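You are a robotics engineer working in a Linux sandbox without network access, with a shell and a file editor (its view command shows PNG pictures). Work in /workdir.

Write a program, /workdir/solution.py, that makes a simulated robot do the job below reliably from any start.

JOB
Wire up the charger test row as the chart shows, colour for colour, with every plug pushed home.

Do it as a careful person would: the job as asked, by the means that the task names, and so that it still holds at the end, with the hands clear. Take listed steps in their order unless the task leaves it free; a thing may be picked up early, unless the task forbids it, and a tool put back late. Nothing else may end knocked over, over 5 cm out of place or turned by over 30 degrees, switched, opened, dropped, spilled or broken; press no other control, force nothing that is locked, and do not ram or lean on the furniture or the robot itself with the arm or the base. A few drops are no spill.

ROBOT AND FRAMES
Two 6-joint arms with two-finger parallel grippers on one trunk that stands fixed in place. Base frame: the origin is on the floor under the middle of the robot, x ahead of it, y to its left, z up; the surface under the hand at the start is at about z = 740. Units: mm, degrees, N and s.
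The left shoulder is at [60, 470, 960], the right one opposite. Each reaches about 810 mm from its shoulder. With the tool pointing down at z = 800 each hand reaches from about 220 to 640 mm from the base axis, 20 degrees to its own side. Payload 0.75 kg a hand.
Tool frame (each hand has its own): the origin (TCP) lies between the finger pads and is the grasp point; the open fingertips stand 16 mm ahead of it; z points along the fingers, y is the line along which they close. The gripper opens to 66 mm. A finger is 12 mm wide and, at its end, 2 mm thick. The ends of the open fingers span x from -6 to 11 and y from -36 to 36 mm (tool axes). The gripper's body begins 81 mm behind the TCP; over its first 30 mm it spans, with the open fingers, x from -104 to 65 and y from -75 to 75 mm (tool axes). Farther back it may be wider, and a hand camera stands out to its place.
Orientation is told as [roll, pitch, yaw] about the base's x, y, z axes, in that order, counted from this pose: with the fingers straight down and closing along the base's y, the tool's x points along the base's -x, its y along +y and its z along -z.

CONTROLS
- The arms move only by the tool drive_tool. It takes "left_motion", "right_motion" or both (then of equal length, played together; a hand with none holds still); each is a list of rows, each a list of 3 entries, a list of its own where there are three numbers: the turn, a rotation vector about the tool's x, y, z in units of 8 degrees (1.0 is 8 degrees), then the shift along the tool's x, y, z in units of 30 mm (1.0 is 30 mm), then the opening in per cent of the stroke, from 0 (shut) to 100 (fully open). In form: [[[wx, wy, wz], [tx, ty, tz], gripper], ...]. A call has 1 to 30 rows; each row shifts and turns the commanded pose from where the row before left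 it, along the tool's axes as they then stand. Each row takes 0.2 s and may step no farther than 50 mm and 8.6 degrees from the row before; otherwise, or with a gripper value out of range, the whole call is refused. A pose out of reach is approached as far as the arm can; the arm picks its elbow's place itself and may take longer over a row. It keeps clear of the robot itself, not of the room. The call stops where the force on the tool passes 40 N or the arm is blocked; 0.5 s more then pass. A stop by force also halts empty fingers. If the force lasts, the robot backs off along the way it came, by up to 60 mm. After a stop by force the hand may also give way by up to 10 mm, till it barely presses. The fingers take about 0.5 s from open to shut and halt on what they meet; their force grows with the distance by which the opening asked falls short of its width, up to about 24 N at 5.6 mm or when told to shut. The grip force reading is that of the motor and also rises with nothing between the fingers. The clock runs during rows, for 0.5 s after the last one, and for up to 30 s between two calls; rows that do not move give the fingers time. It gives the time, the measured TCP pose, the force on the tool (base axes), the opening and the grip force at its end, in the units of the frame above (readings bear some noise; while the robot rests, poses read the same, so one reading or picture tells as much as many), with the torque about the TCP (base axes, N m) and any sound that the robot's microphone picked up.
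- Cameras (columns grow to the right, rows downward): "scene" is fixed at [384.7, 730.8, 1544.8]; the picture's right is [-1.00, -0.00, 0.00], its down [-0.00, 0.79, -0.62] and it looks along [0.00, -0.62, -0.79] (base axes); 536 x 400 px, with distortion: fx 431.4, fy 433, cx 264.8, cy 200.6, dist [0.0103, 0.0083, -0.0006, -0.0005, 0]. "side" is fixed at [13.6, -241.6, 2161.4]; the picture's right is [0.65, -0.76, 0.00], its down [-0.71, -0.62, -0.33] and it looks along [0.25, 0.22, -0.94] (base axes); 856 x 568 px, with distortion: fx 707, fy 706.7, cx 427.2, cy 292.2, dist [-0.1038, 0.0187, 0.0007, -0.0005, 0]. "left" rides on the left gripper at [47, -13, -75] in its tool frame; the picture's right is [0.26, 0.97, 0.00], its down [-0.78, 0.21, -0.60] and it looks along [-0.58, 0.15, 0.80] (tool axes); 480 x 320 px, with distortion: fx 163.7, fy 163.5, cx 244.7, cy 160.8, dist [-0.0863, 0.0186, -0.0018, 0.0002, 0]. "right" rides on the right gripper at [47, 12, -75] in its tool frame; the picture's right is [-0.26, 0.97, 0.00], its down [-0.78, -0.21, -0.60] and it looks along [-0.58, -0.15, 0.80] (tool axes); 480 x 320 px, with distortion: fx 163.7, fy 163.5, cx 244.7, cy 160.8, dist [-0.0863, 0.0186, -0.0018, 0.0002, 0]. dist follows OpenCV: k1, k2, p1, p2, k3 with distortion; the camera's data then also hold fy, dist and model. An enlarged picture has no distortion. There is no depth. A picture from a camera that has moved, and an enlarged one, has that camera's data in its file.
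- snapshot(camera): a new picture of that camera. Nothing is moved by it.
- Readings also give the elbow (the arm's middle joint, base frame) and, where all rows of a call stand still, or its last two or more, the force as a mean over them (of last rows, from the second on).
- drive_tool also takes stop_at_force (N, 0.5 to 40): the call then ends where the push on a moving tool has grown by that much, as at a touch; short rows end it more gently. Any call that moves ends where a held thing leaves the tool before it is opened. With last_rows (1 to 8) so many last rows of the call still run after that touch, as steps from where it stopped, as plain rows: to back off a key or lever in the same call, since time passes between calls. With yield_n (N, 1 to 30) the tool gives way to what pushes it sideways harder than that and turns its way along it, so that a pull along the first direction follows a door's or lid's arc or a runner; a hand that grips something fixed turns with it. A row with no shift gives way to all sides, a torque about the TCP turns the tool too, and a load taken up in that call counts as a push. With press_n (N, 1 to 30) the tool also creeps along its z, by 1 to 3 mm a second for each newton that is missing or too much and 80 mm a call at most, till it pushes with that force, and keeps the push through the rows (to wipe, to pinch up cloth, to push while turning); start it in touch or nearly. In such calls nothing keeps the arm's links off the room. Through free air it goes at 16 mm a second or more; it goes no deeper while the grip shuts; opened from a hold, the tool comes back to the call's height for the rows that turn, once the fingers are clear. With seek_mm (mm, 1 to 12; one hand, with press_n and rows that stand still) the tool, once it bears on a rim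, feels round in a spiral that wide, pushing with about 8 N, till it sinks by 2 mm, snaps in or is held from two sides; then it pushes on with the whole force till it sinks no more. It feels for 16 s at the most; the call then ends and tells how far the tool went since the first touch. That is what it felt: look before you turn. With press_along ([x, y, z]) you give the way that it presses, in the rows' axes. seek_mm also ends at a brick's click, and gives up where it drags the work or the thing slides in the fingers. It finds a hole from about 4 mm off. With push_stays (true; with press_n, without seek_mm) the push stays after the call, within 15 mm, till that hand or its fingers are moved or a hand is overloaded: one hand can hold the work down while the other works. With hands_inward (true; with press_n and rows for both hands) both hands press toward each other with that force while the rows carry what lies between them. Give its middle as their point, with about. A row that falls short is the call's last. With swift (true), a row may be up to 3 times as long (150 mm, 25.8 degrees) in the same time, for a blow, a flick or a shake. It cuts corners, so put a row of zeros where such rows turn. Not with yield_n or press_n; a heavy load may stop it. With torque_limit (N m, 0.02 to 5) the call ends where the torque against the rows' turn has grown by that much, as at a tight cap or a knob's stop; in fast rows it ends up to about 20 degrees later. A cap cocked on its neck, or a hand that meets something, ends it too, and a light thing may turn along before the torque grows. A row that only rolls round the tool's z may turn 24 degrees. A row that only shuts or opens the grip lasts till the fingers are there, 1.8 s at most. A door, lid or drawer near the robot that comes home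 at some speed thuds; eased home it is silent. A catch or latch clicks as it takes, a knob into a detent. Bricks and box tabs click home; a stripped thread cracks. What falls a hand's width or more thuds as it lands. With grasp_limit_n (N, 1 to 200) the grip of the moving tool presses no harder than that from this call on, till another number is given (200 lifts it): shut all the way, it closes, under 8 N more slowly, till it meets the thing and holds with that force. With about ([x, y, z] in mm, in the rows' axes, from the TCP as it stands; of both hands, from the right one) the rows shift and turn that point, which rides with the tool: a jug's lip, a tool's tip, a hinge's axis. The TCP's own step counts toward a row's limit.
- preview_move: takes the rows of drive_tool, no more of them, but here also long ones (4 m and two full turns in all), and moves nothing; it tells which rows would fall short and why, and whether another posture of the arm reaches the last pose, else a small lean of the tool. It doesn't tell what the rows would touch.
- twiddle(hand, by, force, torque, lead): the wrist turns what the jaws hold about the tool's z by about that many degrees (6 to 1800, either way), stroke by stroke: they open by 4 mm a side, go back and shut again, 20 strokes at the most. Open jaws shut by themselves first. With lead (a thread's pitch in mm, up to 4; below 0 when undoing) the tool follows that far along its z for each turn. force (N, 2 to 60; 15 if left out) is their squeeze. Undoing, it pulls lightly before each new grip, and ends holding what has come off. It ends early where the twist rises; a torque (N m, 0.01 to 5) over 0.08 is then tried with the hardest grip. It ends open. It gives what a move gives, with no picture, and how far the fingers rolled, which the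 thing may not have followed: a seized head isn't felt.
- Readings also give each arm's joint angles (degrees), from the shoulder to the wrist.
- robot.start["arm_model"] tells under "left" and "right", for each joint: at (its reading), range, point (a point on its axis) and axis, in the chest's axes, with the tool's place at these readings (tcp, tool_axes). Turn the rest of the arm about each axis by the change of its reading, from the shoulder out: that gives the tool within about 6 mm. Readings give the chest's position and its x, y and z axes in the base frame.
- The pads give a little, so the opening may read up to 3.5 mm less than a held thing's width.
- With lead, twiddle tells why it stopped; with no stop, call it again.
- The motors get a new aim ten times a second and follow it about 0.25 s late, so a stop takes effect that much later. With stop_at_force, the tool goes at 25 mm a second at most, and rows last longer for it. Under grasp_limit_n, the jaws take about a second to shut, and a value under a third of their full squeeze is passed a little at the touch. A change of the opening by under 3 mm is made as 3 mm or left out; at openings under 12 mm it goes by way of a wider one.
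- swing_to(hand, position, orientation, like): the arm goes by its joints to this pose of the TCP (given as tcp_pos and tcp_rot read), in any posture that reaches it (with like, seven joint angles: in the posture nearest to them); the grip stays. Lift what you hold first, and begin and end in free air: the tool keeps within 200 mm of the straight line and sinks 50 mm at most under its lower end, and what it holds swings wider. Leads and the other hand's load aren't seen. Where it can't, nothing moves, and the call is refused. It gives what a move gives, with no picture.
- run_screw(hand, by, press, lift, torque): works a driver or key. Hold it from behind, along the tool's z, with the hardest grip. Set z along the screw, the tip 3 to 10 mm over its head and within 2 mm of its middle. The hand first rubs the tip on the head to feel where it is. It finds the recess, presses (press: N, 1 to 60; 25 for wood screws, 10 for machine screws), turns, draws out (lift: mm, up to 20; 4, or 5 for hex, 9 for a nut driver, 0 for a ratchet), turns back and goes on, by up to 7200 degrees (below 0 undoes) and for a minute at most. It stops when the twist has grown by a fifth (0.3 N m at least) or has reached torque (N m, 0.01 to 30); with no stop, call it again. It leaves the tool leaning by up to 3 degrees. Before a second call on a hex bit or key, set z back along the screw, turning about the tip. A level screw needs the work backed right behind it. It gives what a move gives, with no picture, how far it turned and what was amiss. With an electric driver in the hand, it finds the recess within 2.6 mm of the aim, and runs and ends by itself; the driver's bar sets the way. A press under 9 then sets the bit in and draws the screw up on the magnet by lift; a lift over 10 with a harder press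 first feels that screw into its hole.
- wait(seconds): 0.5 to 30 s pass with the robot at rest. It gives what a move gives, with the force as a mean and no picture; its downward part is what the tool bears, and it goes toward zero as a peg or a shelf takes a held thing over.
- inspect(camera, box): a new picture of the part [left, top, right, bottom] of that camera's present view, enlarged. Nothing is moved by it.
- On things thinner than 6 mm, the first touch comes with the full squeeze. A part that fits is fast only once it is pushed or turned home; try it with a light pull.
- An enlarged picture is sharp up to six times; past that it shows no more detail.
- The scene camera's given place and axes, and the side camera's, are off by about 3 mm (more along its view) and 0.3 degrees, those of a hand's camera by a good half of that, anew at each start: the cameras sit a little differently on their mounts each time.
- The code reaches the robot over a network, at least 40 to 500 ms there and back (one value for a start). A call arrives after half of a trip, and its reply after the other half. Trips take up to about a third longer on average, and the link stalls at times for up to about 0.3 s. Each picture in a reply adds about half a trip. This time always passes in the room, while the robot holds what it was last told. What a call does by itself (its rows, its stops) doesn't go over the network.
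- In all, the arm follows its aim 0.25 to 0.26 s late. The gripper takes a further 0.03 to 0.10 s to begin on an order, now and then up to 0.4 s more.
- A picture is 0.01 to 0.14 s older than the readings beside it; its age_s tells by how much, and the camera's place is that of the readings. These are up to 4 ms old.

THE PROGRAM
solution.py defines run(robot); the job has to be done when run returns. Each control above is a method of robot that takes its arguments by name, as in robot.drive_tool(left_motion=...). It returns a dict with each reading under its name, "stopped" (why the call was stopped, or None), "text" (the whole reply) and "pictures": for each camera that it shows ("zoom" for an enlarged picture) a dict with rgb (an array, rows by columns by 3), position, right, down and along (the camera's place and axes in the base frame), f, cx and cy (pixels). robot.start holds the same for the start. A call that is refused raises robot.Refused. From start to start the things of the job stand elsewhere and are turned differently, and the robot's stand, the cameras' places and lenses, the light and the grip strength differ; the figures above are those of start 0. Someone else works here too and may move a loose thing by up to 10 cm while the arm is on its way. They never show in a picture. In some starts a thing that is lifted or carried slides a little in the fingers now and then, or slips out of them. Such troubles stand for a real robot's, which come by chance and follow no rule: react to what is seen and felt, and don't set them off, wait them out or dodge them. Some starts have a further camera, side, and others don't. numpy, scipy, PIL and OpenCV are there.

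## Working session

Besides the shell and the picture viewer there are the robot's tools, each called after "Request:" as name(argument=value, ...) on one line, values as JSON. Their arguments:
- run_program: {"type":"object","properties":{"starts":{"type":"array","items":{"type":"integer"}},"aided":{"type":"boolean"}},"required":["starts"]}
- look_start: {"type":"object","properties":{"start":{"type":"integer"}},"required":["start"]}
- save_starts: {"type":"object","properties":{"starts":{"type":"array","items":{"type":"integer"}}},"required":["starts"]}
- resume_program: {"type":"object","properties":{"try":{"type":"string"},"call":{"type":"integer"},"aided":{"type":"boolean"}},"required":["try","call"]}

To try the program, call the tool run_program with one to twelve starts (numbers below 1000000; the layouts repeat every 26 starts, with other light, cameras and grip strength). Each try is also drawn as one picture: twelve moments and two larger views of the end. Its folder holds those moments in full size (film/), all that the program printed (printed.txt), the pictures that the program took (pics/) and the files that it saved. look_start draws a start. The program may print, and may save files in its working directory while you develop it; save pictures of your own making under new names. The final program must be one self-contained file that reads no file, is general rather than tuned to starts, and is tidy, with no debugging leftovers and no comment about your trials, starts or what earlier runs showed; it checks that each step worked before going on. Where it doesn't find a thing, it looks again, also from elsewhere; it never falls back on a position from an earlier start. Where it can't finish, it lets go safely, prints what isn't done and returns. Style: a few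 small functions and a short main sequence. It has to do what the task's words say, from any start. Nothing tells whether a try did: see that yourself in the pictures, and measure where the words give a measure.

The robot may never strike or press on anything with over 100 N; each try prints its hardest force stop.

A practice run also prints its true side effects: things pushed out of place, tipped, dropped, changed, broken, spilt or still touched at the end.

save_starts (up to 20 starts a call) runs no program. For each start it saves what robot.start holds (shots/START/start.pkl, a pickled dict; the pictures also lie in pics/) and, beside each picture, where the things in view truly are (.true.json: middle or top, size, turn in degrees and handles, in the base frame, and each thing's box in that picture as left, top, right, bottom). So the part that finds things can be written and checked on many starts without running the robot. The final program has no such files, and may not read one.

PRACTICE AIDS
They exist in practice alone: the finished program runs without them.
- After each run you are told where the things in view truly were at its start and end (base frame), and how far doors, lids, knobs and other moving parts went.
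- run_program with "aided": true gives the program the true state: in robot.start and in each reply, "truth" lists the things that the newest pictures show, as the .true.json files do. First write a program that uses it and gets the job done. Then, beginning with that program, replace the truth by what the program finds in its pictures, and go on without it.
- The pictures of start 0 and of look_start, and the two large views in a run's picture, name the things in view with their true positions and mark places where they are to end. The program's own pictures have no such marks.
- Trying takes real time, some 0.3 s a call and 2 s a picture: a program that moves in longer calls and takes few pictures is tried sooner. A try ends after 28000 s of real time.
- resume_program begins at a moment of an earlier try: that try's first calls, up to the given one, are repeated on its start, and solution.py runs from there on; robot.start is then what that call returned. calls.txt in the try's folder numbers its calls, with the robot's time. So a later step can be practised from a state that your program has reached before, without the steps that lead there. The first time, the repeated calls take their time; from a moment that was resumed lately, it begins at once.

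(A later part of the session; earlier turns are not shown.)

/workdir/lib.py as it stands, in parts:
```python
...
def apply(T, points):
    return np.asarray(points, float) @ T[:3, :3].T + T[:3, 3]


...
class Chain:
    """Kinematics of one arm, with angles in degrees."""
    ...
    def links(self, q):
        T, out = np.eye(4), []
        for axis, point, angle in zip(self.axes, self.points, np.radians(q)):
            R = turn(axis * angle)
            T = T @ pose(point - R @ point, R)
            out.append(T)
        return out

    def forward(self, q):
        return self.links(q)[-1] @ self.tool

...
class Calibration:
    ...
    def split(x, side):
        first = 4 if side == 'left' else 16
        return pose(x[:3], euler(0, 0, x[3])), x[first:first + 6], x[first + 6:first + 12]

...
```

View /tmp/m.png

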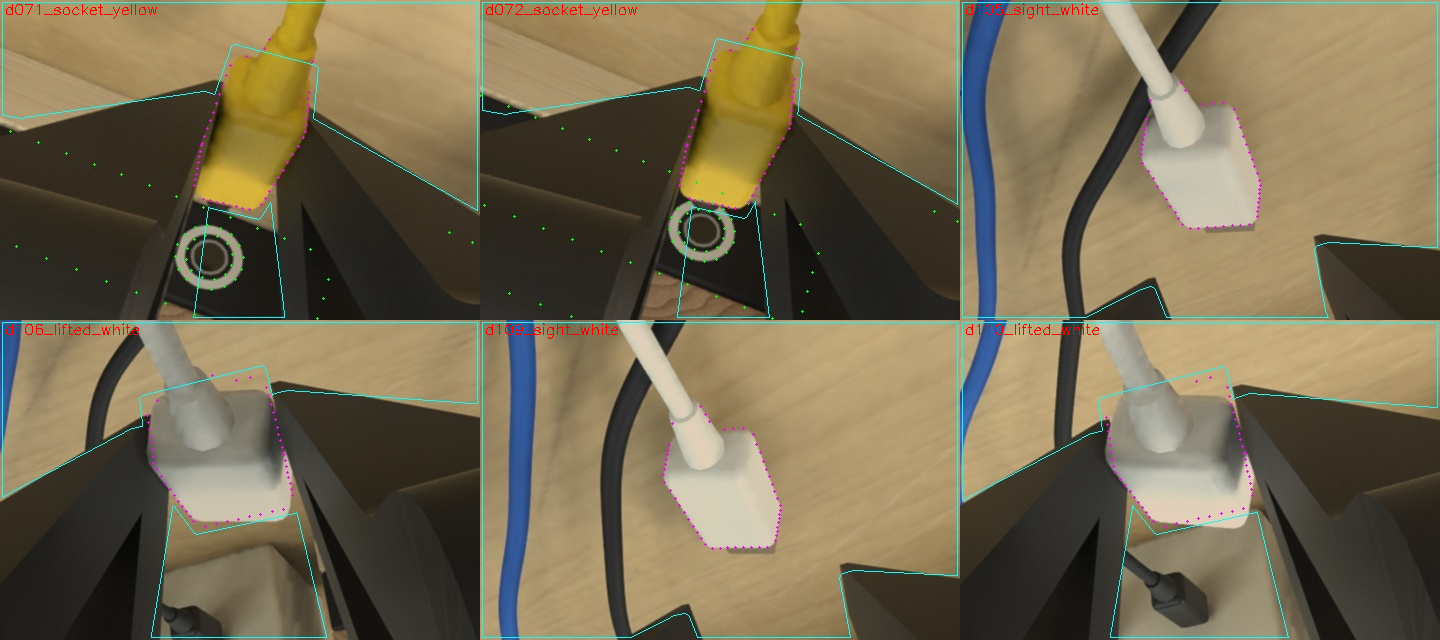

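```bash
cd /workdir && cat > k1.py <<'E'
from lib import *
import pickle,glob
for s in (0,1,2):
    st=pickle.load(open(f'shots/{s}/start.pkl','rb'))
    R=pickle.load(open(f'runs/016_start{s}/rec.pkl','rb'))
    for side in ('left','right'):
        ch=Chain(st,side)
        D=[];TAU=[];Q=[]
        for sd,aim,q,F,M,t,op in R['drives']:
            if sd!=side or aim is None: continue
            L=ch.links(q); T=ch.forward(q)
            tau=[]
            for i in range(6):
                a=L[i][:3,:3]@ch.axes[i]; p=apply(L[i],ch.points[i])
                tau.append(a@(np.cross((T[:3,3]-p)/1000,F)+np.array(M)))
            D.append(aim-q);TAU.append(tau);Q.append(q)
        D=np.array(D);TAU=-np.array(TAU)
        out=[]
        for i in range(6):
            A=np.c_[D[:,i],np.ones(len(D))]; w=np.ones(len(D))
            for _ in range(10):
                c=np.linalg.lstsq(A*w[:,None],TAU[:,i]*w,rcond=None)[0]; r=TAU[:,i]-A@c; sg=np.median(abs(r))*1.5; w=1/np.sqrt(1+(r/sg)**2)
            out.append(f'{c[0]:.3f}/{c[1]:+.2f}~{sg:.2f}')
        print(s,side,len(D),*out)
E
python3 k1.py
```

```text
0 left 578 1.057/+0.33~0.71 0.998/-1.51~1.33 4.374/-1.70~2.07 0.229/-0.18~0.23 1.436/-2.34~1.36 0.030/-0.01~0.06
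0 right 579 2.251/+0.40~0.99 1.480/-1.42~1.30 5.953/-0.73~1.99 0.734/-0.28~0.49 1.456/-1.34~2.00 0.047/-0.01~0.07
1 left 886 0.663/+0.50~1.24 0.589/-0.70~1.14 4.315/-0.97~2.17 0.421/-0.37~0.42 1.577/-2.12~1.67 0.028/-0.00~0.05
1 right 1163 2.169/+0.25~0.96 1.491/-1.38~1.55 5.149/-0.86~2.24 0.808/-0.31~0.45 1.919/-1.50~1.97 0.059/-0.00~0.07
2 left 677 1.236/+0.31~1.01 1.193/-1.43~1.11 4.659/-1.67~1.98 0.487/-0.33~0.39 1.938/-1.52~1.84 0.029/-0.00~0.06
2 right 1460 2.004/+0.20~0.92 1.465/-1.16~1.53 5.742/-0.56~1.89 0.645/-0.31~0.44 1.785/-1.03~1.96 0.023/-0.01~0.06
```

```bash
cd /workdir && cat > pr.py <<'E'
import sys,re,numpy as np
# one line per press
for f in sys.argv[1:]:
    job='';on=False;seq=[];free=[]
    for l in open(f):
        if l.startswith('JOB'): job=' '.join(l.split()[1:5])
        m=re.match(r'    g \[(.*?)\] \[(.*?)\] \[(.*?)\](.*)',l)
        if m:
            e,p,F=(np.array(x.split(),float) for x in m.groups()[:3])
            if e[0]<-4 : free=F
            if on: seq.append((e,p,F,'snap' in m.group(4)))
            if on and e[0]<-15:
                on=False; print(job,'FAIL free',np.round(free0),' '.join('STOP' if s=='S' else f'{s[0][0]:.1f}:{np.linalg.norm(s[2]):.0f}' for s in seq[:-1][:12]))
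        if l.startswith('  entered'): on=True;seq=[];free0=free
        if on and l.startswith('STOP'): seq.append('S')
        if on and l.startswith('HOME'):
            on=False; g=[s for s in seq if s!='S']; pre=[s for s in g if not s[3]]
            best=max(pre,key=lambda s:np.linalg.norm(s[2])) if pre else None
            print(job,'home free',np.round(free0),'max',best and (np.round(best[2]-free0),best[0].round(1)),len(seq),'STOP'*seq.count('S'))
E
python3 pr.py runs/016_start[012]/o.txt | cut -c1-170
```

```text
red (0.0, 346.0, 29.9) home free [-14.   5.   3.] max (array([-13.,   3.,   7.]), array([ 8.1,  0.4, -1.5])) 8 
red (0.0, 219.5, 33.9) home free [-12.   9.   3.] max (array([-14.,   6.,   7.]), array([ 8.1,  0.4, -1.1])) 7 
black (0.0, 99.5, 33.9) home free [-14.  15.   2.] max (array([-13.,   8.,   3.]), array([ 8.3,  0.7, -2.1])) 8 STOP
black (0.0, -99.5, 33.9) home free [-0.  1. -6.] max (array([-27., -20.,  17.]), array([10.9,  0.8, -1.8])) 23 STOP
orange (0.0, -346.0, 68.0) home free [-10.  -3.   3.] max (array([-16.,  -2.,   6.]), array([ 7. ,  0.1, -1.4])) 7 
orange (0.0, -219.5, 33.9) home free [-11.  -7.   4.] max (array([-16.,  -3.,   5.]), array([ 7. ,  0.8, -1.2])) 8 
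green (0.0, -292.0, 29.9) home free [-1.  1. -4.] max (array([-23., -10.,  14.]), array([ 8.5,  0. , -0.9])) 8 
green (0.0, 139.5, 33.9) home free [-12.  11.   4.] max (array([-12.,   7.,   6.]), array([ 9.,  1., -2.])) 6 
yellow (0.0, 179.5, 33.9) home free [-12.  11.   3.] max (array([-12.,   5.,   5.]), array([ 8.1,  0.7, -1.9])) 7 
yellow (0.0, 27.0, 29.9) FAIL free [-13.  15.   4.] 7.7:37 STOP 8.7:22 8.8:37 STOP 8.8:9 8.8:16 8.9:17 8.9:28 8.9:9 8.9:8 8.9:17
yellow (0.0, 27.0, 29.9) FAIL free [ 11. -13.  -3.] 5.3:26 5.6:38 STOP 7.2:28 7.2:35 STOP STOP
yellow (0.0, 27.0, 29.9) FAIL free [-14.  15.   4.] 5.5:21 6.1:37 STOP 6.6:25 7.2:19 7.2:39 STOP 8.2:12 8.3:10 8.3:26 8.3:19 8.3:10
yellow (0.0, 27.0, 29.9) FAIL free [-15.  17.   4.] 4.9:18 5.4:34 STOP STOP 7.6:26 STOP
yellow (0.0, 27.0, 29.9) FAIL free [-11.  11.   4.] 5.0:22 STOP 5.5:30 STOP 6.3:22 6.3:30 STOP
yellow (0.0, 27.0, 29.9) home free [-15.  17.   3.] max (array([-10.,   8.,   6.]), array([ 6.3, -0.2, -1.6])) 10 STOPSTOPSTOP
blue (0.0, -139.5, 33.9) FAIL free [-7. -5.  5.] 5.3:23 5.7:19 5.8:28 6.0:32 6.5:36 8.4:39 STOP 8.6:7 8.5:7 8.5:12 8.3:14 8.3:12
blue (0.0, -139.5, 33.9) home free [-9. -8.  4.] max (array([-24., -11.,   8.]), array([ 8.8,  0.7, -2.2])) 21 STOP
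blue (0.0, 292.0, 68.0) home free [-12.   6.   2.] max (array([-16.,   6.,   5.]), array([ 7.3,  0.6, -0.8])) 4 
red (0.0, 219.5, 33.9) home free [-4.  2. -6.] max (array([-20.,  14.,  15.]), array([ 7.4,  0.5, -1. ])) 6 
red (0.0, 346.0, 29.9) home free [-8.  5.  5.] max (array([-17.,   4.,   7.]), array([ 7.2,  0.3, -0.8])) 5 
black (0.0, -99.5, 33.9) home free [-3. -5. -5.] max (array([-24., -15.,  13.]), array([ 9.6,  0.1, -1.5])) 13 
black (0.0, 99.5, 33.9) home free [-5.  5.  4.] max (array([-20.,  19.,   8.]), array([ 8.9,  0.1, -1.1])) 6 STOP
orange (0.0, -219.5, 33.9) home free [-9. -8.  4.] max (array([-15.,  -2.,   6.]), array([ 6.5,  0.2, -0.7])) 7 
orange (0.0, -346.0, 68.0) home free [-8. -5.  6.] max (array([-15.,   0.,   5.]), array([ 8.2, -0.3, -0.9])) 8 
green (0.0, -292.0, 29.9) home free [-10.  -6.   5.] max (array([-16.,  -4.,   7.]), array([ 8.7, -0.5, -0.5])) 6 
green (0.0, 139.5, 33.9) home free [-9. 10.  3.] max (array([-19.,  13.,   9.]), array([ 9.8,  0. , -2.7])) 6 
yellow (0.0, 27.0, 29.9) FAIL free [ 4.  8. -5.] 4.1:24 4.2:30 4.4:38 4.7:39 STOP 4.8:6 5.1:7 5.5:20 6.0:18 6.0:16 6.1:12 6.1:17
yellow (0.0, 27.0, 29.9) FAIL free [-5. -6. -3.] 5.7:11 5.7:14 5.9:29 5.8:33 6.8:37 STOP 6.9:27 7.0:28 6.7:36 STOP 8.3:18 8.4:28
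yellow (0.0, 27.0, 29.9) FAIL free [ 8. 14. -4.] 4.8:17 4.8:29 5.0:29 5.4:39 5.8:38 STOP 5.7:12 5.6:13 5.8:19 6.4:12 6.4:11 6.8:23
yellow (0.0, 27.0, 29.9) FAIL free [-10. -13.   4.] 4.7:21 4.8:31 5.3:39 STOP 5.4:20 5.6:26 5.5:24 5.6:22 5.7:28 5.7:28 5.7:29 STOP
white (0.0, -27.0, 68.0) FAIL free [ 5.  8. -4.] 4.3:5 4.3:6 4.3:14 4.5:22 4.9:13 5.3:22 5.6:22 5.8:26 5.9:20 6.0:24 6.6:20 7.2:30
white (0.0, -27.0, 68.0) FAIL free [-6. 15.  2.] 
white (0.0, -27.0, 68.0) FAIL free [-9. 19.  4.] 
white (0.0, -27.0, 68.0) FAIL free [-9. 20.  4.] 4.2:40 STOP 4.6:13 4.7:23 4.8:26 5.1:30 STOP STOP
white (0.0, -27.0, 68.0) FAIL free [-0.  2.  3.] 3.1:26 3.1:29 3.6:38 STOP 3.9:6 4.0:10 4.0:14 4.1:8 5.3:9 5.4:17 5.5:17 5.7:21
white (0.0, -27.0, 68.0) FAIL free [-9. 18.  3.] 3.3:23 3.3:31 3.5:40 STOP 3.5:27 STOP 3.4:25 3.5:29 STOP
white (0.0, -27.0, 68.0) FAIL free [-9. 18.  4.] 
white (0.0, -27.0, 68.0) FAIL free [-8. 18.  4.] 
white (0.0, -27.0, 68.0) FAIL free [-9. 16.  4.] 
white (0.0, -27.0, 68.0) FAIL free [-8. 18.  4.] 4.5:19 4.6:24 5.0:29 5.5:32 6.3:40 STOP 6.7:8 7.0:16 7.0:13 6.9:14 6.8:22 6.8:22
blue (0.0, 292.0, 68.0) FAIL free [-9. 18.  5.] STOP STOP 4.5:28 4.7:22 4.6:26 4.6:24 4.6:20 4.7:16 6.9:13 7.0:19 7.0:37 STOP
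blue (0.0, 292.0, 68.0) home free [-1.  3. -5.] max (array([-25.,   7.,  14.]), array([ 7. ,  0.3, -0.9])) 5 
blue (0.0, -139.5, 33.9) FAIL free [-3. -4. -5.] 5.5:25 5.5:25 5.7:24 5.8:30 7.2:36 7.4:38 7.8:30 8.1:34 8.3:40
blue (0.0, -139.5, 33.9) FAIL free [-4. -4. -5.] 4.2:18 4.7:24 4.8:26 4.8:29 5.8:33 6.0:34 6.1:33 STOP 6.0:19 6.0:11 6.0:14 6.0:15
blue (0.0, -139.5, 33.9) FAIL free [-2. -2. -6.] 4.6:16 4.7:23 4.8:25 4.8:30 6.7:30 7.8:36 STOP 8.0:7 8.0:11 8.1:7 8.0:12 8.0:17
blue (0.0, -139.5, 33.9) FAIL free [-2. -2. -7.] 3.8:26 3.8:28 3.9:31 6.0:33 7.5:35 STOP 8.1:9 8.1:12 8.1:16 8.0:10 8.0:17 8.0:17
blue (0.0, -139.5, 33.9) home free [-3. -1. -6.] max (array([-27., -17.,  17.]), array([ 7.7,  0.1, -1.2])) 30 STOPSTOP
yellow (0.0, 179.5, 33.9) home free [-7.  5.  5.] max (array([-15.,  10.,   6.]), array([ 8.4,  0.2, -1.6])) 8 
yellow (0.0, 27.0, 29.9) FAIL free [-8. 15.  3.] 
yellow (0.0, 27.0, 29.9) FAIL free [-8. 14.  5.] 
yellow (0.0, 27.0, 29.9) FAIL free [-9. 15.  5.] 
yellow (0.0, 27.0, 29.9) FAIL free [-10.  15.   4.] 
yellow (0.0, 27.0, 29.9) FAIL free [-10.  16.   4.] 
yellow (0.0, 27.0, 29.9) FAIL free [ 4. -8. -3.] 3.4:31 4.7:19 5.5:37 STOP STOP STOP
yellow (0.0, 27.0, 29.9) home free [-9. 15.  4.] max (array([-18.,  12.,   4.]), array([ 7.7,  0.4, -1.7])) 11 STOPSTOP
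white (0.0, -179.5, 33.9) home free [-2. -1. -6.] max (array([-24., -13.,  18.]), array([ 6.8,  0.5, -3.4])) 13 
white (0.0, -27.0, 68.0) FAIL free [-5. -6.  2.] 
white (0.0, -27.0, 68.0) FAIL free [-11. -14.   2.] 
white (0.0, -27.0, 68.0) FAIL free [1. 2. 2.] 
white (0.0, -27.0, 68.0) FAIL free [ -8. -10.   2.] 
white (0.0, -27.0, 68.0) FAIL free [-10. -13.   2.] 
white (0.0, -27.0, 68.0) FAIL free [-11. -15.   3.] 
red (0.0, 346.0, 29.9) home free [-9.  4.  4.] max (array([-14.,   5.,   5.]), array([ 7.5,  0.6, -1.4])) 8 
red (0.0, 219.5, 33.9) FAIL free [-12.   9.   3.] 
red (0.0, 219.5, 33.9) FAIL free [-11.   8.   3.] 
red (0.0, 219.5, 33.9) home free [-12.   8.   3.] max (array([-11.,   6.,   4.]), array([ 6.7,  0.1, -0.9])) 5 
green (0.0, 139.5, 33.9) home free [ 3. -5. -6.] max (array([-26.,  24.,  13.]), array([ 7.4,  0.3, -1.6])) 9 
green (0.0, -292.0, 29.9) home free [-6. -4.  6.] max (array([-29.,  -3.,   9.]), array([ 9.8,  0.1, -3.3])) 12 
black (0.0, 99.5, 33.9) home free [-9. 11.  4.] max (array([-17.,  10.,   0.]), array([ 9. ,  0.5, -2. ])) 7 
black (0.0, -99.5, 33.9) home free [ -8. -11.   3.] max (array([-20., -10.,  10.]), array([10.9, -0.2, -1.5])) 10 
yellow (0.0, 179.5, 33.9) FAIL free [-11.   9.   3.] 
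yellow (0.0, 179.5, 33.9) FAIL free [-12.   9.   2.] 
yellow (0.0, 179.5, 33.9) home free [-2.  1. -6.] max (array([-23.,  17.,  16.]), array([ 4.7, -0.1, -0.8])) 5 
yellow (0.0, 27.0, 29.9) home free [-2.  3. -6.] max (array([-19.,  23.,  10.]), array([ 8.1,  0.1, -1.7])) 11 STOPSTOP
white (0.0, -27.0, 68.0) FAIL free [-8. 17.  3.] 4.8:37 STOP STOP 4.9:18 STOP
white (0.0, -27.0, 68.0) FAIL free [-9. 18.  4.] 3.9:15 4.2:25 4.9:33 STOP 5.5:21 5.6:28 5.7:36 STOP 5.9:18 5.7:9 5.8:15 6.1:17
white (0.0, -27.0, 68.0) FAIL free [-10.  20.   2.] STOP 3.2:20 3.2:26 3.5:14 3.5:10 3.5:17 3.5:21 3.6:11 3.6:10 3.7:12 3.8:17 3.9:12
white (0.0, -27.0, 68.0) FAIL free [-9. 19.  4.] 3.7:24 3.9:27 4.2:32 STOP 5.3:23 5.3:36 STOP 5.2:22 5.3:29 STOP
blue (0.0, 292.0, 68.0) FAIL free [-10.  21.   4.] 3.1:26 2.9:28 2.8:6 2.9:16 2.8:19 2.9:10 2.9:8 2.9:9 2.9:11 3.0:11 3.1:15 3.0:12
blue (0.0, 292.0, 68.0) home free [-9.  4.  3.] max (array([-21.,   6.,   1.]), array([ 6.8,  0.2, -1.3])) 8 
blue (0.0, -139.5, 33.9) home free [-7. -9.  3.] max (array([-20.,  -8.,   6.]), array([ 6.8,  0.6, -1.7])) 19 STOP
white (0.0, -179.5, 33.9) FAIL free [-8. -8.  4.] 
white (0.0, -179.5, 33.9) FAIL free [-1.  0. -8.] 
white (0.0, -179.5, 33.9) FAIL free [-7. -5.  6.] 
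white (0.0, -179.5, 33.9) FAIL free [-6. -8.  4.] 
white (0.0, -179.5, 33.9) FAIL free [-2. -0. -6.] 
white (0.0, -179.5, 33.9) FAIL free [-2. -2. -7.] 5.2:27 5.5:27 5.7:32 6.9:33 7.5:37 STOP 7.5:8 7.5:12 7.5:11 7.5:13 7.3:15 7.4:17
white (0.0, -179.5, 33.9) home free [-9. -9.  4.] max (array([-17.,  -6.,   2.]), array([ 7.7,  0.2, -1.2])) 10 
white (0.0, -27.0, 68.0) FAIL free [ 1.  3. -5.] 
white (0.0, -27.0, 68.0) FAIL free [-12. -16.   1.] 3.3:29 3.3:36 STOP 3.2:19 3.7:35 STOP 3.7:15 4.2:20 4.3:23 4.5:18 4.7:18 4.6:28
white (0.0, -27.0, 68.0) FAIL free [-2. -2. -4.] 
white (0.0, -27.0, 68.0) FAIL free [-12. -16.   1.] 3.0:14 3.0:34 3.0:38 STOP 3.2:33 STOP 3.0:18 3.1:12 3.0:7 3.0:16 2.9:12 3.0:10
white (0.0, -27.0, 68.0) FAIL free [-13. -18.   0.] 
white (0.0, -27.0, 68.0) FAIL free [ -9. -13.   2.] 4.1:12 4.2:28 4.5:31 5.2:37 STOP 5.0:30 STOP STOP
white (0.0, -27.0, 68.0) FAIL free [-11. -16.   2.] 3.4:13 3.3:13 3.3:26 3.3:16 3.6:27 4.8:31 4.9:22 5.0:34 STOP 5.1:38 STOP 4.9:9
white (0.0, -27.0, 68.0) FAIL free [-10. -15.   3.] 3.5:23 3.6:29 3.6:16 3.7:20 3.7:26 3.6:35 STOP 3.5:26 3.6:36 STOP 3.5:21 3.5:6
white (0.0, -27.0, 68.0) FAIL free [-6. -8.  3.] 3.1:23 3.1:28 3.2:26 3.2:32 3.4:32 STOP 3.3:26 3.4:36 STOP 3.1:6 3.1:13 3.1:7
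white (0.0, -27.0, 68.0) FAIL free [11. 17. -3.] 
white (0.0, -27.0, 68.0) FAIL free [ -9. -13.   1.] 3.6:28 3.9:26 4.2:32 4.8:38 STOP 4.9:14 5.0:24 5.0:24 STOP 5.0:17 5.1:26 5.2:35
white (0.0, -27.0, 68.0) home free [-3. -3. -4.] max (array([-24., -23.,   7.]), array([ 5.6,  0.4, -1.8])) 24 STOPSTOPSTOP
orange (0.0, -219.5, 33.9) FAIL free [-8. -7.  5.] 
orange (0.0, -219.5, 33.9) FAIL free [ 0.  1. -7.] 
orange (0.0, -219.5, 33.9) FAIL free [-3. -2. -7.] 
orange (0.0, -219.5, 33.9) FAIL free [-1.  1. -8.] 
```

```bash
cd /workdir && cat > k2.py <<'E'
from lib import *
import pickle,glob
def jac(ch,q):
    L=ch.links(q); T=ch.forward(q); J=[]
    for i in range(6):
        a=L[i][:3,:3]@ch.axes[i]; p=apply(L[i],ch.points[i]); J.append(np.r_[np.cross(a,(T[:3,3]-p)/1000),a])
    return np.array(J).T
def robust(A,b):
    w=np.ones(len(b))
    for _ in range(10):
        c=np.linalg.lstsq(A*w[:,None],b*w,rcond=None)[0]; r=b-A@c; sg=np.median(abs(r))*1.5; w=1/np.sqrt(1+(r/sg/2)**2)
    return c,sg
if __name__=='__main__':
  for s in (0,1,2):
    st=pickle.load(open(f'shots/{s}/start.pkl','rb'))
    R=pickle.load(open(f'runs/016_start{s}/rec.pkl','rb'))
    for side in ('left','right'):
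        ch=Chain(st,side)
        rows=[(aim-q,jac(ch,q),np.array(F),np.array(M)) for sd,aim,q,F,M,t,op in R['drives'] if sd==side and aim is not None]
        for name,G in (('inv6',lambda J:np.linalg.inv(J.T)[:3]),('ls',lambda J:np.linalg.pinv(J[:3].T)),('j3',lambda J:np.c_[np.linalg.inv(J[:3,:3].T),np.zeros((3,3))]),('w.1',lambda J:np.linalg.pinv(np.r_[J[:3],0.1*J[3:]].T,1e-1)[:3])):
            A=np.concatenate([np.c_[G(J)*d,G(J),np.eye(3)] for d,J,F,M in rows]); b=-np.concatenate([F for d,J,F,M in rows])
            c,sg=robust(A,b)
            print(s,side,name,round(sg,2),c)
E
python3 k2.py
```

```text
0 left inv6 3.61 [ 0.85  1.88  1.76 -1.27 -0.65  0.18  1.7  -1.08 -0.86 -0.35  0.66 -0.4   1.62  3.   -4.32]
0 left ls 3.57 [    1.3      2.45     4.35     2.31     2.78  1959.23     0.59    -1.08    -0.51    -1.11    -1.35 -1180.55     1.32    -1.03     1.66]
0 left j3 4.16 [ 1.12  1.87  2.77 -0.   -0.    0.    0.31 -0.97 -1.67  0.    0.    0.    0.29 -0.16  1.5 ]
0 left w.1 3.61 [ 1.07  2.54  4.3   1.35  2.46 -0.93  2.54 -3.12 -1.98 -1.51 -2.9  -2.01  0.27  1.16 -0.4 ]
0 right inv6 3.09 [ 2.42  1.97  3.1  -0.05 -1.09 -0.47  3.07 -1.24 -1.52 -1.72 -0.37 -1.54  0.02 -5.38 -2.64]
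0 right ls 3.01 [    1.89     2.52     5.88     2.58     3.57 -5505.64    -1.14    -3.29     0.17    -0.48    -2.5   1533.74    -0.28     2.95    -2.86]
0 right j3 3.73 [ 1.87  1.93  3.92 -0.   -0.    0.    0.46 -1.48 -1.68  0.    0.    0.   -0.67 -0.95 -0.06]
0 right w.1 3.14 [ 1.25  2.46  5.04  2.5   2.98 -0.75  2.69 -3.63 -2.29 -1.86 -1.39 -2.27  0.25 -0.94 -4.44]
1 left inv6 3.98 [ 2.29  2.14  1.72 -0.99 -0.69 -0.3  -1.34  0.28  0.93  0.62  0.77  0.29  1.19 -4.2  -0.76]
1 left ls 3.62 [    1.63     2.31     4.86     2.37     3.74 -3764.34    -0.69    -0.01     0.61    -3.11    -0.66  1579.97    -0.85    -5.16     1.43]
1 left j3 4.34 [ 1.44  1.93  2.33  0.    0.   -0.   -1.33  0.22  0.26  0.    0.    0.   -0.08 -5.25  1.76]
1 left w.1 3.56 [ 1.08  2.49  4.37  2.71  3.23 -0.87  1.56 -0.62 -0.31 -3.02 -1.52 -1.97 -2.01 -2.05  1.25]
1 right inv6 3.77 [ 2.46  1.99  2.24 -0.65 -0.84 -0.45  0.88 -1.47 -1.   -1.26 -0.51 -0.95  0.99  1.35 -2.52]
1 right ls 3.59 [    2.04     2.4      5.       2.91     4.46 -6798.55    -1.23    -1.28     0.12    -0.55    -1.34  2575.51    -0.58     3.76    -0.11]
1 right j3 4.17 [ 2.12  1.93  3.04 -0.   -0.   -0.   -0.1  -0.91 -1.15  0.    0.    0.   -0.08  0.98  0.57]
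1 right w.1 3.82 [ 1.56  2.46  4.25  3.05  3.22  0.01 -0.28 -1.43 -0.68 -0.59 -0.96 -0.54 -0.06  2.83 -0.4 ]
2 left inv6 3.21 [ 2.69  2.15  2.04 -0.18 -0.92 -0.18  0.93 -1.36 -1.29 -0.73  0.32 -0.79  0.16  1.22 -3.88]
2 left ls 3.33 [    1.75     2.53     4.66     3.13     2.45 -3028.1     -2.02    -1.69    -0.22    -0.38    -1.57  1076.33    -1.53    -5.35    -0.12]
2 left j3 3.78 [ 2.06  1.97  2.57 -0.    0.    0.   -0.05 -1.44 -2.27  0.    0.    0.   -1.28 -0.51  0.34]
2 left w.1 3.31 [ 1.72  2.53  3.8   1.94  2.15 -0.37  2.18 -3.24 -2.46 -2.33 -2.74 -1.86 -1.16  0.61 -2.06]
2 right inv6 3.15 [ 2.29  2.11  2.77 -0.15 -0.31 -0.04  0.07 -0.86 -0.78  0.05 -0.15  0.07 -0.02 -0.52 -1.49]
2 right ls 3.8 [   2.29    2.37    4.89    1.9     2.81 -743.83   -0.15   -1.06   -0.52    0.17   -1.6  -243.2    -0.66    0.14    1.32]
2 right j3 3.8 [ 2.12  2.    3.45  0.   -0.   -0.   -0.4  -0.4  -1.43  0.    0.    0.   -2.52 -0.52  2.61]
2 right w.1 3.74 [ 2.11  2.32  4.61  1.55  2.27  0.37  0.64 -1.36 -1.04 -0.5  -1.63 -0.65 -0.38 -0.1   0.64]
```

```bash
cd /workdir && cat > k3.py <<'E'
from k2 import *
s=int(sys.argv[1]); t0,t1=float(sys.argv[2]),float(sys.argv[3])
st=pickle.load(open(f'shots/{s}/start.pkl','rb'))
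R=pickle.load(open(f'runs/{sys.argv[4] if len(sys.argv)>4 else "016"}_start{s}/rec.pkl','rb'))
for sd,aim,q,F,M,t,op in R['drives']:
    if t0<t<t1:
        ch=Chain(st,sd); J=jac(ch,q)
        print(t,sd[0],'q',q,'d',aim-q,'F',np.array(F),'M',np.array(M),'tau',-(J.T@np.r_[F,M])[:3])
E
python3 k3.py 0 790 838
```

```text
790.5 l q [ 50.7  53.2  64.5 -24.2  34.8  64.3] d [ 0.18  0.9  -0.32 -0.17 -0.1   0.23] F [-11.9  16.6   3.9] M [-0.22 -0.09 -0.09] tau [ 1.69 -0.86 -4.63]
792.5 l q [ 50.5  53.3  65.1 -23.8  34.3  63.9] d [ 0.03  0.84  0.02 -0.57  0.4   0.63] F [-2.8  3.4  2.8] M [-0.02 -0.12 -0.06] tau [ 0.14  1.08 -0.27]
796.0 l q [ 50.7  53.3  64.7 -24.   34.9  64.2] d [ 0.12 -1.12 -0.3  -0.37 -0.2   0.33] F [-0.4  1.2 -4.1] M [0.04 0.1  0.08] tau [ 0.42 -2.92 -1.94]
797.1 l q [ 50.7  53.2  64.5 -24.3  34.8  64.4] d [-0.16 -0.91 -0.47 -0.07 -0.1   0.13] F [-0.8  0.9 -4.5] M [ 0.1  -0.02  0.04] tau [ 0.07 -3.15 -2.07]
800.5 l q [ 50.5  53.3  63.9 -24.1  34.9  64.1] d [-0.02  0.89 -0.2  -0.27 -0.2   0.43] F [-12.5  16.4   3.3] M [-0.2  -0.19 -0.19] tau [ 1.27 -1.18 -4.8 ]
801.5 l q [ 50.3  53.6  63.7 -24.2  35.   64.3] d [-0.03  1.09 -0.64 -0.17 -0.3   0.23] F [-12.   13.9   4.1] M [0.36 0.12 0.2 ] tau [ 0.83 -0.94 -4.47]
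802.5 l q [ 50.4  54.1  63.1 -24.   35.1  64.1] d [-0.18  0.9  -0.51 -0.37 -0.4   0.43] F [-18.   20.7   5.6] M [-0.25 -0.2  -0.1 ] tau [ 0.75 -0.95 -6.01]
803.2 l q [ 50.3  54.1  63.1 -23.7  35.1  64.1] d [-0.12  0.98 -0.74 -0.67 -0.4   0.43] F [-13.7  13.8   6.5] M [0.39 0.1  0.2 ] tau [-0.02  0.37 -3.91]
804.0 l q [ 50.3  54.2  62.9 -24.   35.1  64.4] d [-0.22  0.89 -0.61 -0.37 -0.4   0.13] F [-17.2  20.    4.5] M [-0.34 -0.14 -0.1 ] tau [ 0.84 -1.43 -6.04]
804.8 l q [ 50.3  54.3  62.6 -24.   35.3  64.4] d [-0.25  0.9  -0.53 -0.37 -0.6   0.13] F [-19.5  21.    4.6] M [-0.25 -0.18 -0.11] tau [ 0.21 -1.79 -6.69]
805.7 l q [ 50.3  54.3  62.6 -24.   35.2  64.6] d [-0.3   0.98 -0.76 -0.37 -0.5  -0.07] F [-10.1   9.2   5.5] M [0.34 0.32 0.3 ] tau [-0.29  0.69 -2.56]
806.5 l q [ 50.3  54.4  62.5 -24.   35.3  64.7] d [-0.34  0.92 -0.78 -0.37 -0.6  -0.17] F [-23.4  24.6   7.3] M [-0.24 -0.23 -0.02] tau [ 0.09 -0.97 -7.28]
807.4 l q [ 50.1  54.9  61.4 -23.6  35.8  64.3] d [-0.33  0.92 -0.46 -0.77 -1.1   0.23] F [-25.5  26.1   8. ] M [-0.25 -0.25  0.02] tau [-0.1  -0.91 -7.65]
810.3 l q [ 50.1  55.2  60.9 -23.6  36.   64.8] d [-0.35  1.   -0.97 -0.77 -1.3  -0.27] F [-14.7  12.   11.5] M [0.55 0.46 0.53] tau [-0.91  3.43 -2.08]
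811.1 l q [ 50.1  55.3  60.9 -23.6  36.   64.8] d [-0.44  0.9  -1.08 -0.77 -1.3  -0.27] F [-25.5  23.9  10.7] M [0.27 0.09 0.26] tau [-0.85  0.47 -6.76]
815.6 l q [ 50.1  55.3  60.9 -23.3  35.9  64.3] d [-0.38 -0.79 -0.91 -1.07 -1.2   0.23] F [-7.7  4.1  0.2] M [0.47 0.35 0.37] tau [-1.38 -1.9  -2.94]
816.6 l q [ 50.   55.3  60.9 -23.1  35.9  64. ] d [-0.4  -0.93 -0.92 -1.27 -1.2   0.53] F [-12.7   8.9  -0.5] M [0.39 0.16 0.29] tau [-1.62 -3.4  -5.09]
817.6 l q [ 50.1  55.3  60.9 -23.4  35.9  64.4] d [-0.61 -1.04 -0.96 -0.97 -1.2   0.13] F [-13.9  10.3  -1.8] M [-0.02  0.39  0.22] tau [-1.63 -4.4  -5.94]
818.5 l q [ 50.1  55.3  60.9 -23.4  35.9  64.4] d [-0.7  -1.14 -1.01 -0.97 -1.2   0.13] F [-20.6  19.1  -1.6] M [-0.25  0.    0.  ] tau [-1.01 -5.82 -8.76]
819.5 l q [ 50.1  55.3  60.9 -23.4  35.9  64.4] d [-0.8  -1.25 -1.06 -0.97 -1.2   0.13] F [-7.9  1.8 -2.6] M [0.59 0.48 0.36] tau [-2.52 -3.59 -3.65]
820.5 l q [ 50.1  55.3  60.9 -23.4  35.8  64.4] d [-0.9  -1.35 -1.11 -0.97 -1.1   0.13] F [-7.2 -0.7 -3.3] M [0.58 0.32 0.35] tau [-3.33 -3.52 -3.09]
821.5 l q [ 50.   55.3  60.9 -23.2  35.8  64.1] d [-0.9  -1.46 -1.16 -1.17 -1.1   0.43] F [-14.4   7.6  -4. ] M [0.29 0.16 0.19] tau [-3.1  -5.61 -6.32]
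822.4 l q [ 50.   55.3  60.9 -23.2  35.8  64.5] d [-1.02 -1.56 -1.22 -1.17 -1.1   0.03] F [-12.7   5.8  -5. ] M [0.04 0.42 0.2 ] tau [-3.11 -5.79 -5.92]
823.4 l q [ 50.   55.3  60.9 -23.2  35.8  64.5] d [-1.12 -1.66 -1.27 -1.17 -1.1   0.03] F [-20.6  14.5  -5.7] M [-0.23  0.05 -0.04] tau [-3.11 -7.89 -9.26]
824.4 l q [ 50.   55.3  60.8 -23.1  35.9  64.3] d [-1.21 -1.75 -1.26 -1.27 -1.2   0.23] F [-12.8   4.1  -6.1] M [0.53 0.35 0.23] tau [-3.89 -6.61 -6.28]
825.4 l q [ 50.   55.3  60.8 -22.9  35.9  64.1] d [-1.31 -1.84 -1.34 -1.47 -1.2   0.43] F [-15.1   6.7  -6.4] M [0.35 0.23 0.13] tau [-3.9  -7.21 -7.22]
826.3 l q [ 50.   55.3  60.8 -22.8  35.9  64. ] d [-1.41 -1.93 -1.42 -1.57 -1.2   0.53] F [-12.3   2.   -7.1] M [0.36 0.44 0.2 ] tau [-4.64 -6.84 -6.  ]
827.3 l q [ 50.   55.3  60.8 -22.8  35.9  64.2] d [-1.51 -2.04 -1.46 -1.57 -1.2   0.33] F [-16.    7.4  -8.2] M [-0.1  0.3  0. ] tau [-4.14 -8.27 -7.91]
830.1 l q [ 49.9  55.2  61.  -22.8  35.7  64. ] d [ 0.06  0.19 -0.29  0.06  0.24  0.22] F [-3.2  3.2  1.3] M [-0.14 -0.28 -0.08] tau [-0.13  0.33 -0.59]
832.1 l q [ 51.2  53.7  67.1 -25.2  33.7  67.4] d [ 0.29 -1.54  0.21 -0.6  -0.37  1.13] F [ 13.9 -18.2  -7.6] M [0.35 0.22 0.19] tau [-1.25 -0.7   4.37]
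833.2 l q [ 52.   52.   68.4 -21.8  35.9  62.9] d [ 0.05 -0.92 -0.27  0.16  0.41 -0.41] F [  8.4 -10.7  -8.7] M [-0.33 -0.17 -0.13] tau [-0.7  -2.42  1.83]
834.5 l q [ 52.   51.5  67.9 -21.5  36.5  62.1] d [ 0.18 -1.07 -0.44 -0.14 -0.19  0.39] F [ 0.3  1.9 -7.3] M [-0.31 -0.06 -0.07] tau [ 0.86 -4.48 -2.68]
835.7 l q [ 51.9  51.3  67.8 -21.9  35.9  62.3] d [-0.13 -0.84 -0.88  0.26  0.41  0.19] F [ 7.3 -9.1 -7.4] M [0.32 0.28 0.14] tau [-0.29 -2.95  0.71]
```

```bash
cd /workdir && cat > k4.py <<'E'
from k2 import *
for s in (0,1,2):
    st=pickle.load(open(f'shots/{s}/start.pkl','rb'))
    R=pickle.load(open(f'runs/016_start{s}/rec.pkl','rb'))
    for side in ('left','right'):
        ch=Chain(st,side); D=[];TAU=[];pa=None
        for sd,aim,q,F,M,t,op in R['drives']:
            if sd!=side or aim is None: continue
            if pa is not None and abs(aim-pa)[:3].max()<2.5:
                D.append(aim-q); TAU.append(-jac(ch,q).T@np.r_[F,M])
            pa=aim
        D=np.array(D);TAU=np.array(TAU)
        for i in range(3):
            e=np.array([-4,-2.5,-2,-1.6,-1.3,-1,-.7,-.4,-.15,.15,.4,.7,1,1.3,1.6,2,2.5,4]); out=[]
            for a,b in zip(e,e[1:]):
                m=(D[:,i]>=a)&(D[:,i]<b)
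                if m.sum()>4: out.append(f'{np.median(D[m,i]):.1f}:{np.median(TAU[m,i]):.1f}({1.5*np.median(abs(TAU[m,i]-np.median(TAU[m,i]))):.1f})')
            print(s,side[0],i+1,*out)
E
python3 k4.py
```

```text
0 l 1 -0.9:-2.5(0.7) -0.5:-0.5(0.8) -0.2:0.2(0.6) -0.1:0.3(0.6) 0.2:0.9(0.8) 0.5:1.6(0.2)
0 l 2 -1.8:-7.0(1.0) -1.4:-5.7(0.7) -1.1:-3.6(1.5) -0.9:-2.9(1.9) -0.5:-1.4(2.0) -0.3:-5.0(3.5) 0.0:0.6(1.2) 0.6:-0.5(0.5) 0.9:-0.6(0.9) 1.1:-0.3(1.0) 1.5:-1.0(1.2) 1.7:-0.7(1.1)
0 l 3 -1.4:-7.7(1.3) -1.1:-6.3(1.8) -0.8:-4.8(1.6) -0.6:-4.5(1.3) -0.3:-4.1(1.4) -0.0:-2.3(3.0) 0.3:-1.3(5.3) 0.6:3.3(3.0) 0.9:3.5(3.8)
0 r 1 -1.1:-3.2(1.6) -0.9:-1.8(1.0) -0.5:-0.7(0.6) -0.2:0.2(0.9) -0.0:0.6(0.9) 0.2:1.2(1.0)
0 r 2 -3.0:-8.8(1.3) -2.2:-7.7(1.4) -1.8:-6.7(0.8) -1.5:-4.9(1.0) -1.1:-4.0(0.8) -0.8:-3.4(0.7) -0.6:-0.6(2.0) 0.0:-0.6(0.8) 0.7:-0.5(0.7) 0.9:-0.2(0.7) 1.1:-0.1(0.8) 1.4:0.4(1.0) 1.8:4.0(3.2)
0 r 3 -1.2:-8.1(1.7) -0.8:-4.9(1.9) -0.6:-3.9(1.0) -0.3:-3.7(1.2) -0.1:-2.8(2.4) 0.3:1.4(2.7) 0.5:1.9(1.9) 0.8:4.0(1.9)
1 l 1 -1.5:-4.4(3.0) -1.1:-4.2(2.6) -0.8:-1.4(1.9) -0.5:-0.2(1.5) -0.2:0.8(1.3) -0.0:0.5(1.0) 0.2:0.3(0.6)
1 l 2 -1.8:-5.2(3.0) -1.4:-2.5(1.5) -1.1:-3.8(0.8) -0.8:-1.3(2.5) -0.6:-2.6(1.1) -0.3:-1.9(2.5) 0.0:-0.1(1.3) 0.3:0.3(1.3) 0.6:-0.0(0.8) 0.8:0.1(0.9) 1.1:0.1(0.9) 1.4:-0.1(1.0) 1.7:-0.0(0.7)
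1 l 3 -1.4:-6.1(2.1) -1.1:-4.8(1.8) -0.8:-4.0(1.2) -0.5:-3.6(1.2) -0.3:-3.5(1.0) -0.0:-2.2(2.6) 0.2:-2.7(2.6) 0.5:2.5(2.2) 0.8:3.9(1.5)
1 r 1 -1.7:-4.5(1.2) -1.4:-4.2(0.9) -1.1:-2.8(1.5) -0.8:-1.7(1.1) -0.5:-0.7(0.7) -0.2:0.3(0.8) -0.0:0.2(0.8) 0.2:0.4(0.7)
1 r 2 -3.0:-8.4(1.5) -2.2:-7.5(0.7) -1.8:-6.7(2.3) -1.4:-3.4(1.4) -1.2:-3.4(0.9) -0.8:-3.2(1.5) -0.6:-2.9(2.1) -0.3:-3.3(1.0) -0.0:-0.4(0.9) 0.3:0.2(1.6) 0.6:0.3(1.5) 0.9:0.0(0.7) 1.1:0.1(1.1) 1.4:-0.0(1.6) 1.7:1.8(1.6) 2.1:4.5(0.8)
1 r 3 -1.4:-7.7(2.8) -1.1:-5.8(1.8) -0.8:-5.0(2.3) -0.5:-3.7(1.5) -0.3:-3.5(1.4) 0.0:-1.8(3.2) 0.3:1.3(3.4) 0.5:2.7(2.2) 0.8:5.2(3.4) 1.1:4.4(4.0)
2 l 1 -1.7:-5.3(1.2) -1.5:-5.2(1.0) -1.1:-4.0(2.4) -0.8:-1.7(1.6) -0.5:-0.1(1.1) -0.2:0.2(0.9) -0.0:0.3(1.0) 0.2:0.8(0.7)
2 l 2 -1.4:-3.5(1.8) -1.1:-4.0(1.7) -0.9:-3.2(1.5) -0.7:-3.3(2.1) -0.0:-0.2(1.0) 0.4:-1.3(1.5) 0.6:-0.6(0.9) 0.9:-0.2(0.7) 1.1:-0.4(0.8) 1.4:-0.0(0.6)
2 l 3 -1.1:-6.6(2.6) -0.8:-4.5(1.2) -0.5:-4.1(1.4) -0.3:-3.8(1.1) -0.0:-3.1(1.9) 0.2:-2.3(3.8) 0.6:1.5(3.3) 0.8:3.0(2.6) 1.1:3.8(1.2)
2 r 1 -1.4:-4.0(0.6) -1.1:-3.3(1.4) -0.8:-1.6(1.3) -0.5:-1.0(0.9) -0.2:0.2(0.9) -0.0:0.2(0.8) 0.2:0.6(0.7) 0.5:1.2(0.5)
2 r 2 -3.5:-9.2(2.2) -2.3:-8.6(2.9) -1.8:-4.5(1.7) -1.4:-2.8(1.6) -1.1:-2.9(1.4) -0.8:-3.1(1.0) -0.6:-2.8(2.2) -0.4:-2.0(1.8) 0.0:-0.5(0.7) 0.4:0.9(0.6) 0.6:-0.2(1.5) 0.9:0.0(0.9) 1.1:0.2(1.1) 1.4:0.1(2.4) 1.7:3.4(2.3) 2.1:6.0(0.1)
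2 r 3 -1.4:-9.5(1.1) -1.1:-5.9(2.8) -0.8:-4.3(2.2) -0.5:-3.5(1.3) -0.3:-3.2(1.7) -0.0:-0.8(2.5) 0.3:1.8(1.6) 0.6:3.1(1.8) 0.8:3.9(1.4)
```

```bash
cd /workdir && f=runs/016_start1/o.txt; n=$(grep -n 'JOB yellow (0.0, 27.0, 29.9).*try 4' $f | cut -d: -f1); sed -n "$n,+260p" $f | grep -v '^    [lg] '| cut -c1-170 | head -40; echo; f=runs/016_start2/o.txt; n=$(grep -n 'JOB red (0.0, 219.5, 33.9).*try 1' $f | cut -d: -f1); sed -n "$n,+75p" $f | grep -v '^    [l] '| cut -c1-170
```

```text
JOB yellow (0.0, 27.0, 29.9) [-117.8  -53.8    6. ] [  0.   0. -90.] try 4 t 2105.4
  sight yellow [-118.7  -46.6    9.8] [ -3.3  -1.7 -91.9] 38 0.75 moved [-0.91  5.63  3.78]
    [d133]
  plan insert left 0.08 [  0. -35.   0.] clutter 0.0
  sight yellow [-118.7  -44.8   11.3] [ -1.5   0.5 -91.6] 28 0.57 moved [-0.06  1.84  1.54]
    [d134]
  lowered [-1.09  0.87 -1.54] [-0.88  1.63 -2.12]
  opening 10.9
  held yellow [-1.9 -0.8 15.8] [ 179.9  -39.8 -180. ] 9 0.69 moved [ 0.29 -0.75 -1.21 -0.05  4.85 -0.01]
    [d135]
  insert cost 0.0 roll 0
  cal (269, 0.71) [ 62.3  39.3  78.5 -45.6  46.4  88.5]
  held yellow [-2.4 -1.2 15.6] [-179.4  -36.9  179.1] 14 0.93 moved [ 0.18 -0.47  0.46  0.05 -2.88  0.76]
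  socket 13 0.93 [-0.06 -0.58 -0.19]
    [d136]
  entered [-0.81 -0.47 -0.59] 2.6836715866602345
  held yellow [-2.7 -1.  15.5] [-179.8  -34.7  179.5] 13 0.87 moved [ 0.18  0.16  0.28 -0.1  -2.23 -0.36]
  socket 9 0.82 [-0.17 -0.37 -0.28]
    [d137]
  entered [-2.32 -0.21 -0.57] 2.061056860327404
  held yellow [-2.9 -0.9 15.8] [-179.7  -33.7  179.3] 14 0.82 moved [ 0.4   0.05 -0.11  0.01 -0.96  0.16]
  socket 14 0.93 [ 0.1  -0.5  -0.08]
    [d138]
  entered [-0.2  -0.93 -0.46] 2.280368341432278
  held yellow [-3.3 -0.8 15.4] [-179.6  -30.8  179.2] 14 0.88 moved [ 0.04  0.14  0.54  0.   -2.93  0.13]
  socket 9 0.9 [-0.13 -0.4  -0.13]
    [d139]
  entered [-1.01 -1.12 -0.42] 2.3960892083174476
  held yellow [-3.6 -0.9 15.2] [-179.8  -28.4  179.8] 15 0.94 moved [ 0.19 -0.11  0.39  0.07 -2.33 -0.48]
  socket 17 0.81 [ 0.3  -0.4  -0.26]
    [d140]
  entered [-1.44 -0.79 -0.81] 2.099666229223299
  SETBACK the plug does not go in
  lay down [-120.  -20.    6.] [  0.   0. -90.]
  lowered [-0.03 -0.96  3.71] [-0.8   1.38 -4.13]
    [d141]
JOB yellow (0.0, 27.0, 29.9) [-122.2  -28.2    6. ] [  0.   0. -80.] try 5 t 2304.7
  sight yellow [-118.6  -48.     4.1] [ -1.1   0.9 -79.2] 47 0.94 moved [ 0.64 -0.27 -1.92]
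    [d142]
  plan insert left 0.1 [  0. -35.   0.] clutter 0.0

JOB red (0.0, 219.5, 33.9) [-144.2  216.2    6. ] [  0.   0. -30.] try 1 t 286.2
  sight red [-143.6  217.5    4. ] [  0.4   0.4 -29. ] 44 0.83 moved [ 1.16 -0.76 -1.96]
    [d039]
  plan insert left 1.26 [  0. -20.   0.] clutter 0.0
  sight red [-143.   217.4    5.4] [  2.4   1.  -28.3] 45 0.88 moved [ 0.58 -0.07 -0.57]
    [d040]
  lowered [ 1.16 -0.89  1.07] [-4.24  2.46 -3.74]
  opening 10.9
  held red [ 0.2  0.6 14. ] [180.  -21.6 179.5] 23 0.96 moved [-0.22  0.57  0.34 -0.22  1.3   0.44]
    [d041]
  insert cost 0.0 roll 0
  cal (249, 0.89) [ 39.   22.4 102.6 -17.7  40.5  44.9]
    g [-21.16  -1.33  -3.4 ] [-1.69  0.91 -1.41] [-10.2   7.8   3.4] 
    g [-17.58   0.72  -5.57] [-1.92  0.65 -0.93] [-9.6  7.5  3.2] 
    g [-15.85   0.86  -4.79] [-1.06 -0.01 -0.73] [-9.2  7.9  3.6] 
  held red [ 0.4  0.4 13.9] [179.8 -21.9 179.9] 22 0.92 moved [-0.27 -0.03  0.09  0.02  0.32 -0.36]
  socket 14 0.88 [-0.35 -1.71 -0.86]
    [d042]
    g [-12.1   -0.9   -2.68] [-2.1   0.52 -1.27] [-3.   2.8 -5.4] 
    g [-9.43 -1.8  -1.05] [-2.14  0.55 -1.78] [-3.9  3.1  3.5] 
    g [-7.27  0.71 -1.41] [-2.42  0.57 -1.82] [-8.4  6.3  3.9] 
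    g [-4.94 -0.44 -0.13] [-2.38  0.82 -1.57] [-12.4   8.9   2.7] 
    g [-3.7  -0.54  0.13] [-2.43  0.99 -1.6 ] [-7.6  4.4  4.2] 
    g [-2.97 -0.73 -0.41] [-2.08  1.38 -1.43] [-10.7   7.2   2.9] 
    g [-1.84 -0.17 -0.06] [-2.75  1.63 -1.74] [-1.3  1.3 -6.3] 
    g [ 0.26 -0.09  1.78] [-2.63  1.58 -2.12] [-8.3  5.6  3.9] 
    g [ 1.4  -0.28 -0.5 ] [-2.62  1.93 -2.02] [-12.1   8.4   1.9] 
    g [ 2.04  0.19 -1.42] [-2.62  2.01 -1.49] [-9.   6.   2.9] 
    g [ 2.4   0.11 -1.31] [-2.24  2.02 -1.07] [-3.2  2.5 -7.9] 
    g [ 2.4   0.11 -1.31] [-1.64  1.98 -0.54] [-2.6 -0.2 -7.1] 
    g [ 2.39  0.03 -1.35] [-1.13  1.91 -0.06] [-6.   3.8 -8.1] 
    g [ 2.41  0.1  -1.27] [-0.67  2.01  0.35] [-6.9  3.2 -8.6] 
  entered [ 2.41  0.1  -1.27] 2.076171123348096
    g [-23.63  -2.15  -4.9 ] [-0.65  1.65  0.  ] [-1.6  1.7 -9.4] 
    g [-19.5   -0.09  -3.41] [-0.79  0.34 -0.93] [-6.9  4.2  4.3] 
    g [-16.63  -0.27  -3.37] [-0.48  1.43 -1.83] [-11.6   9.    2.6] 
  held red [ 0.5  0.4 13.8] [ 179.9  -22.3 -179.8] 23 1.0 moved [-0.11 -0.04  0.03  0.14  0.34 -0.22]
  socket 16 1.0 [-0.39 -1.71 -1.04]
    [d043]
    g [-14.54   0.14  -4.46] [-0.69  1.33 -1.96] [-11.5   8.1   2.2] 
    g [-13.3    1.1   -4.06] [-0.43  1.13 -1.66] [-7.8  6.   4.1] 
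    g [-10.35  -0.48  -1.99] [-0.66  1.08 -1.94] [-11.1   8.4   2.4] 
    g [-7.09 -0.05 -1.03] [-1.1   0.77 -2.16] [-3.1  1.8  3.3] 
    g [-4.83  0.02  0.52] [-1.1   1.26 -2.28] [-10.7   8.4   3. ] 
    g [-3.98 -0.4   0.31] [-1.13  1.67 -2.45] [-12.5   8.6   2.1] 
    g [-2.4  -0.91  0.2 ] [-1.2   1.72 -2.57] [-4.6  2.3  4.2] 
    g [-1.17  0.    0.22] [-1.2   1.32 -2.39] [-4.6  1.9  2.6] 
    g [-0.27  0.3  -0.36] [-1.23  1.17 -2.48] [-11.5   9.2   1.6] 
    g [1.53 1.1  0.48] [-1.26  1.1  -2.59] [-10.7   8.8   2.5] 
    g [ 2.35  0.82 -0.78] [-1.11  0.92 -2.35] [-11.8   9.6   3.2] 
    g [ 2.59  0.46 -0.98] [-0.64  0.72 -1.93] [-8.6  4.4  3.6] 
    g [ 2.32  0.15 -2.04] [-0.06  0.56 -1.26] [-11.2   6.9   4. ] 
    g [ 2.67  0.17 -2.03] [-0.07  0.52 -0.76] [-7.1  4.3 -8. ] 
    g [ 2.77  0.06 -1.83] [ 0.55  0.68 -0.  ] [-7.1  4.2 -9. ] 
    g [ 2.78  0.07 -1.73] [1.14 0.66 0.71] [-6.6  4.2 -8.3] 
  entered [ 2.78  0.07 -1.73] 2.3315130320060806
    g [-27.25  -1.37  -6.37] [0.15 0.97 0.89] [-1.6  1.8 -7.8] 
    g [-23.92  -0.16  -3.76] [0.45 0.91 0.01] [ 3.  -3.5 -6.7] 
    g [-19.93  -0.86  -2.42] [-0.81  1.6  -1.94] [-10.1   7.5   3. ] 
    g [-16.09  -0.4   -4.21] [-1.07  2.21 -2.45] [-9.4  8.3  2.5] 
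  held red [ 0.6  0.4 13.9] [ 179.9  -23.8 -179.8] 22 0.96 moved [-0.07 -0.01 -0.1   0.05  1.57 -0.04]
  socket 16 1.0 [-0.34 -1.85 -0.99]
    [d044]
    g [-14.48   1.08  -5.76] [-1.57  1.5  -1.98] [-2.6  0.7 -6.2] 
    g [-12.33   1.56  -4.48] [-1.38  0.95 -1.59] [-3.2  1.7 -5.3] 
    g [-9.5  -0.12 -1.82] [-1.6   1.08 -1.67] [-4.2  3.2 -5.9] 
    g [-7.25  0.16 -0.29] [-1.39  0.79 -1.79] [-9.9  6.8  3.7] 
```

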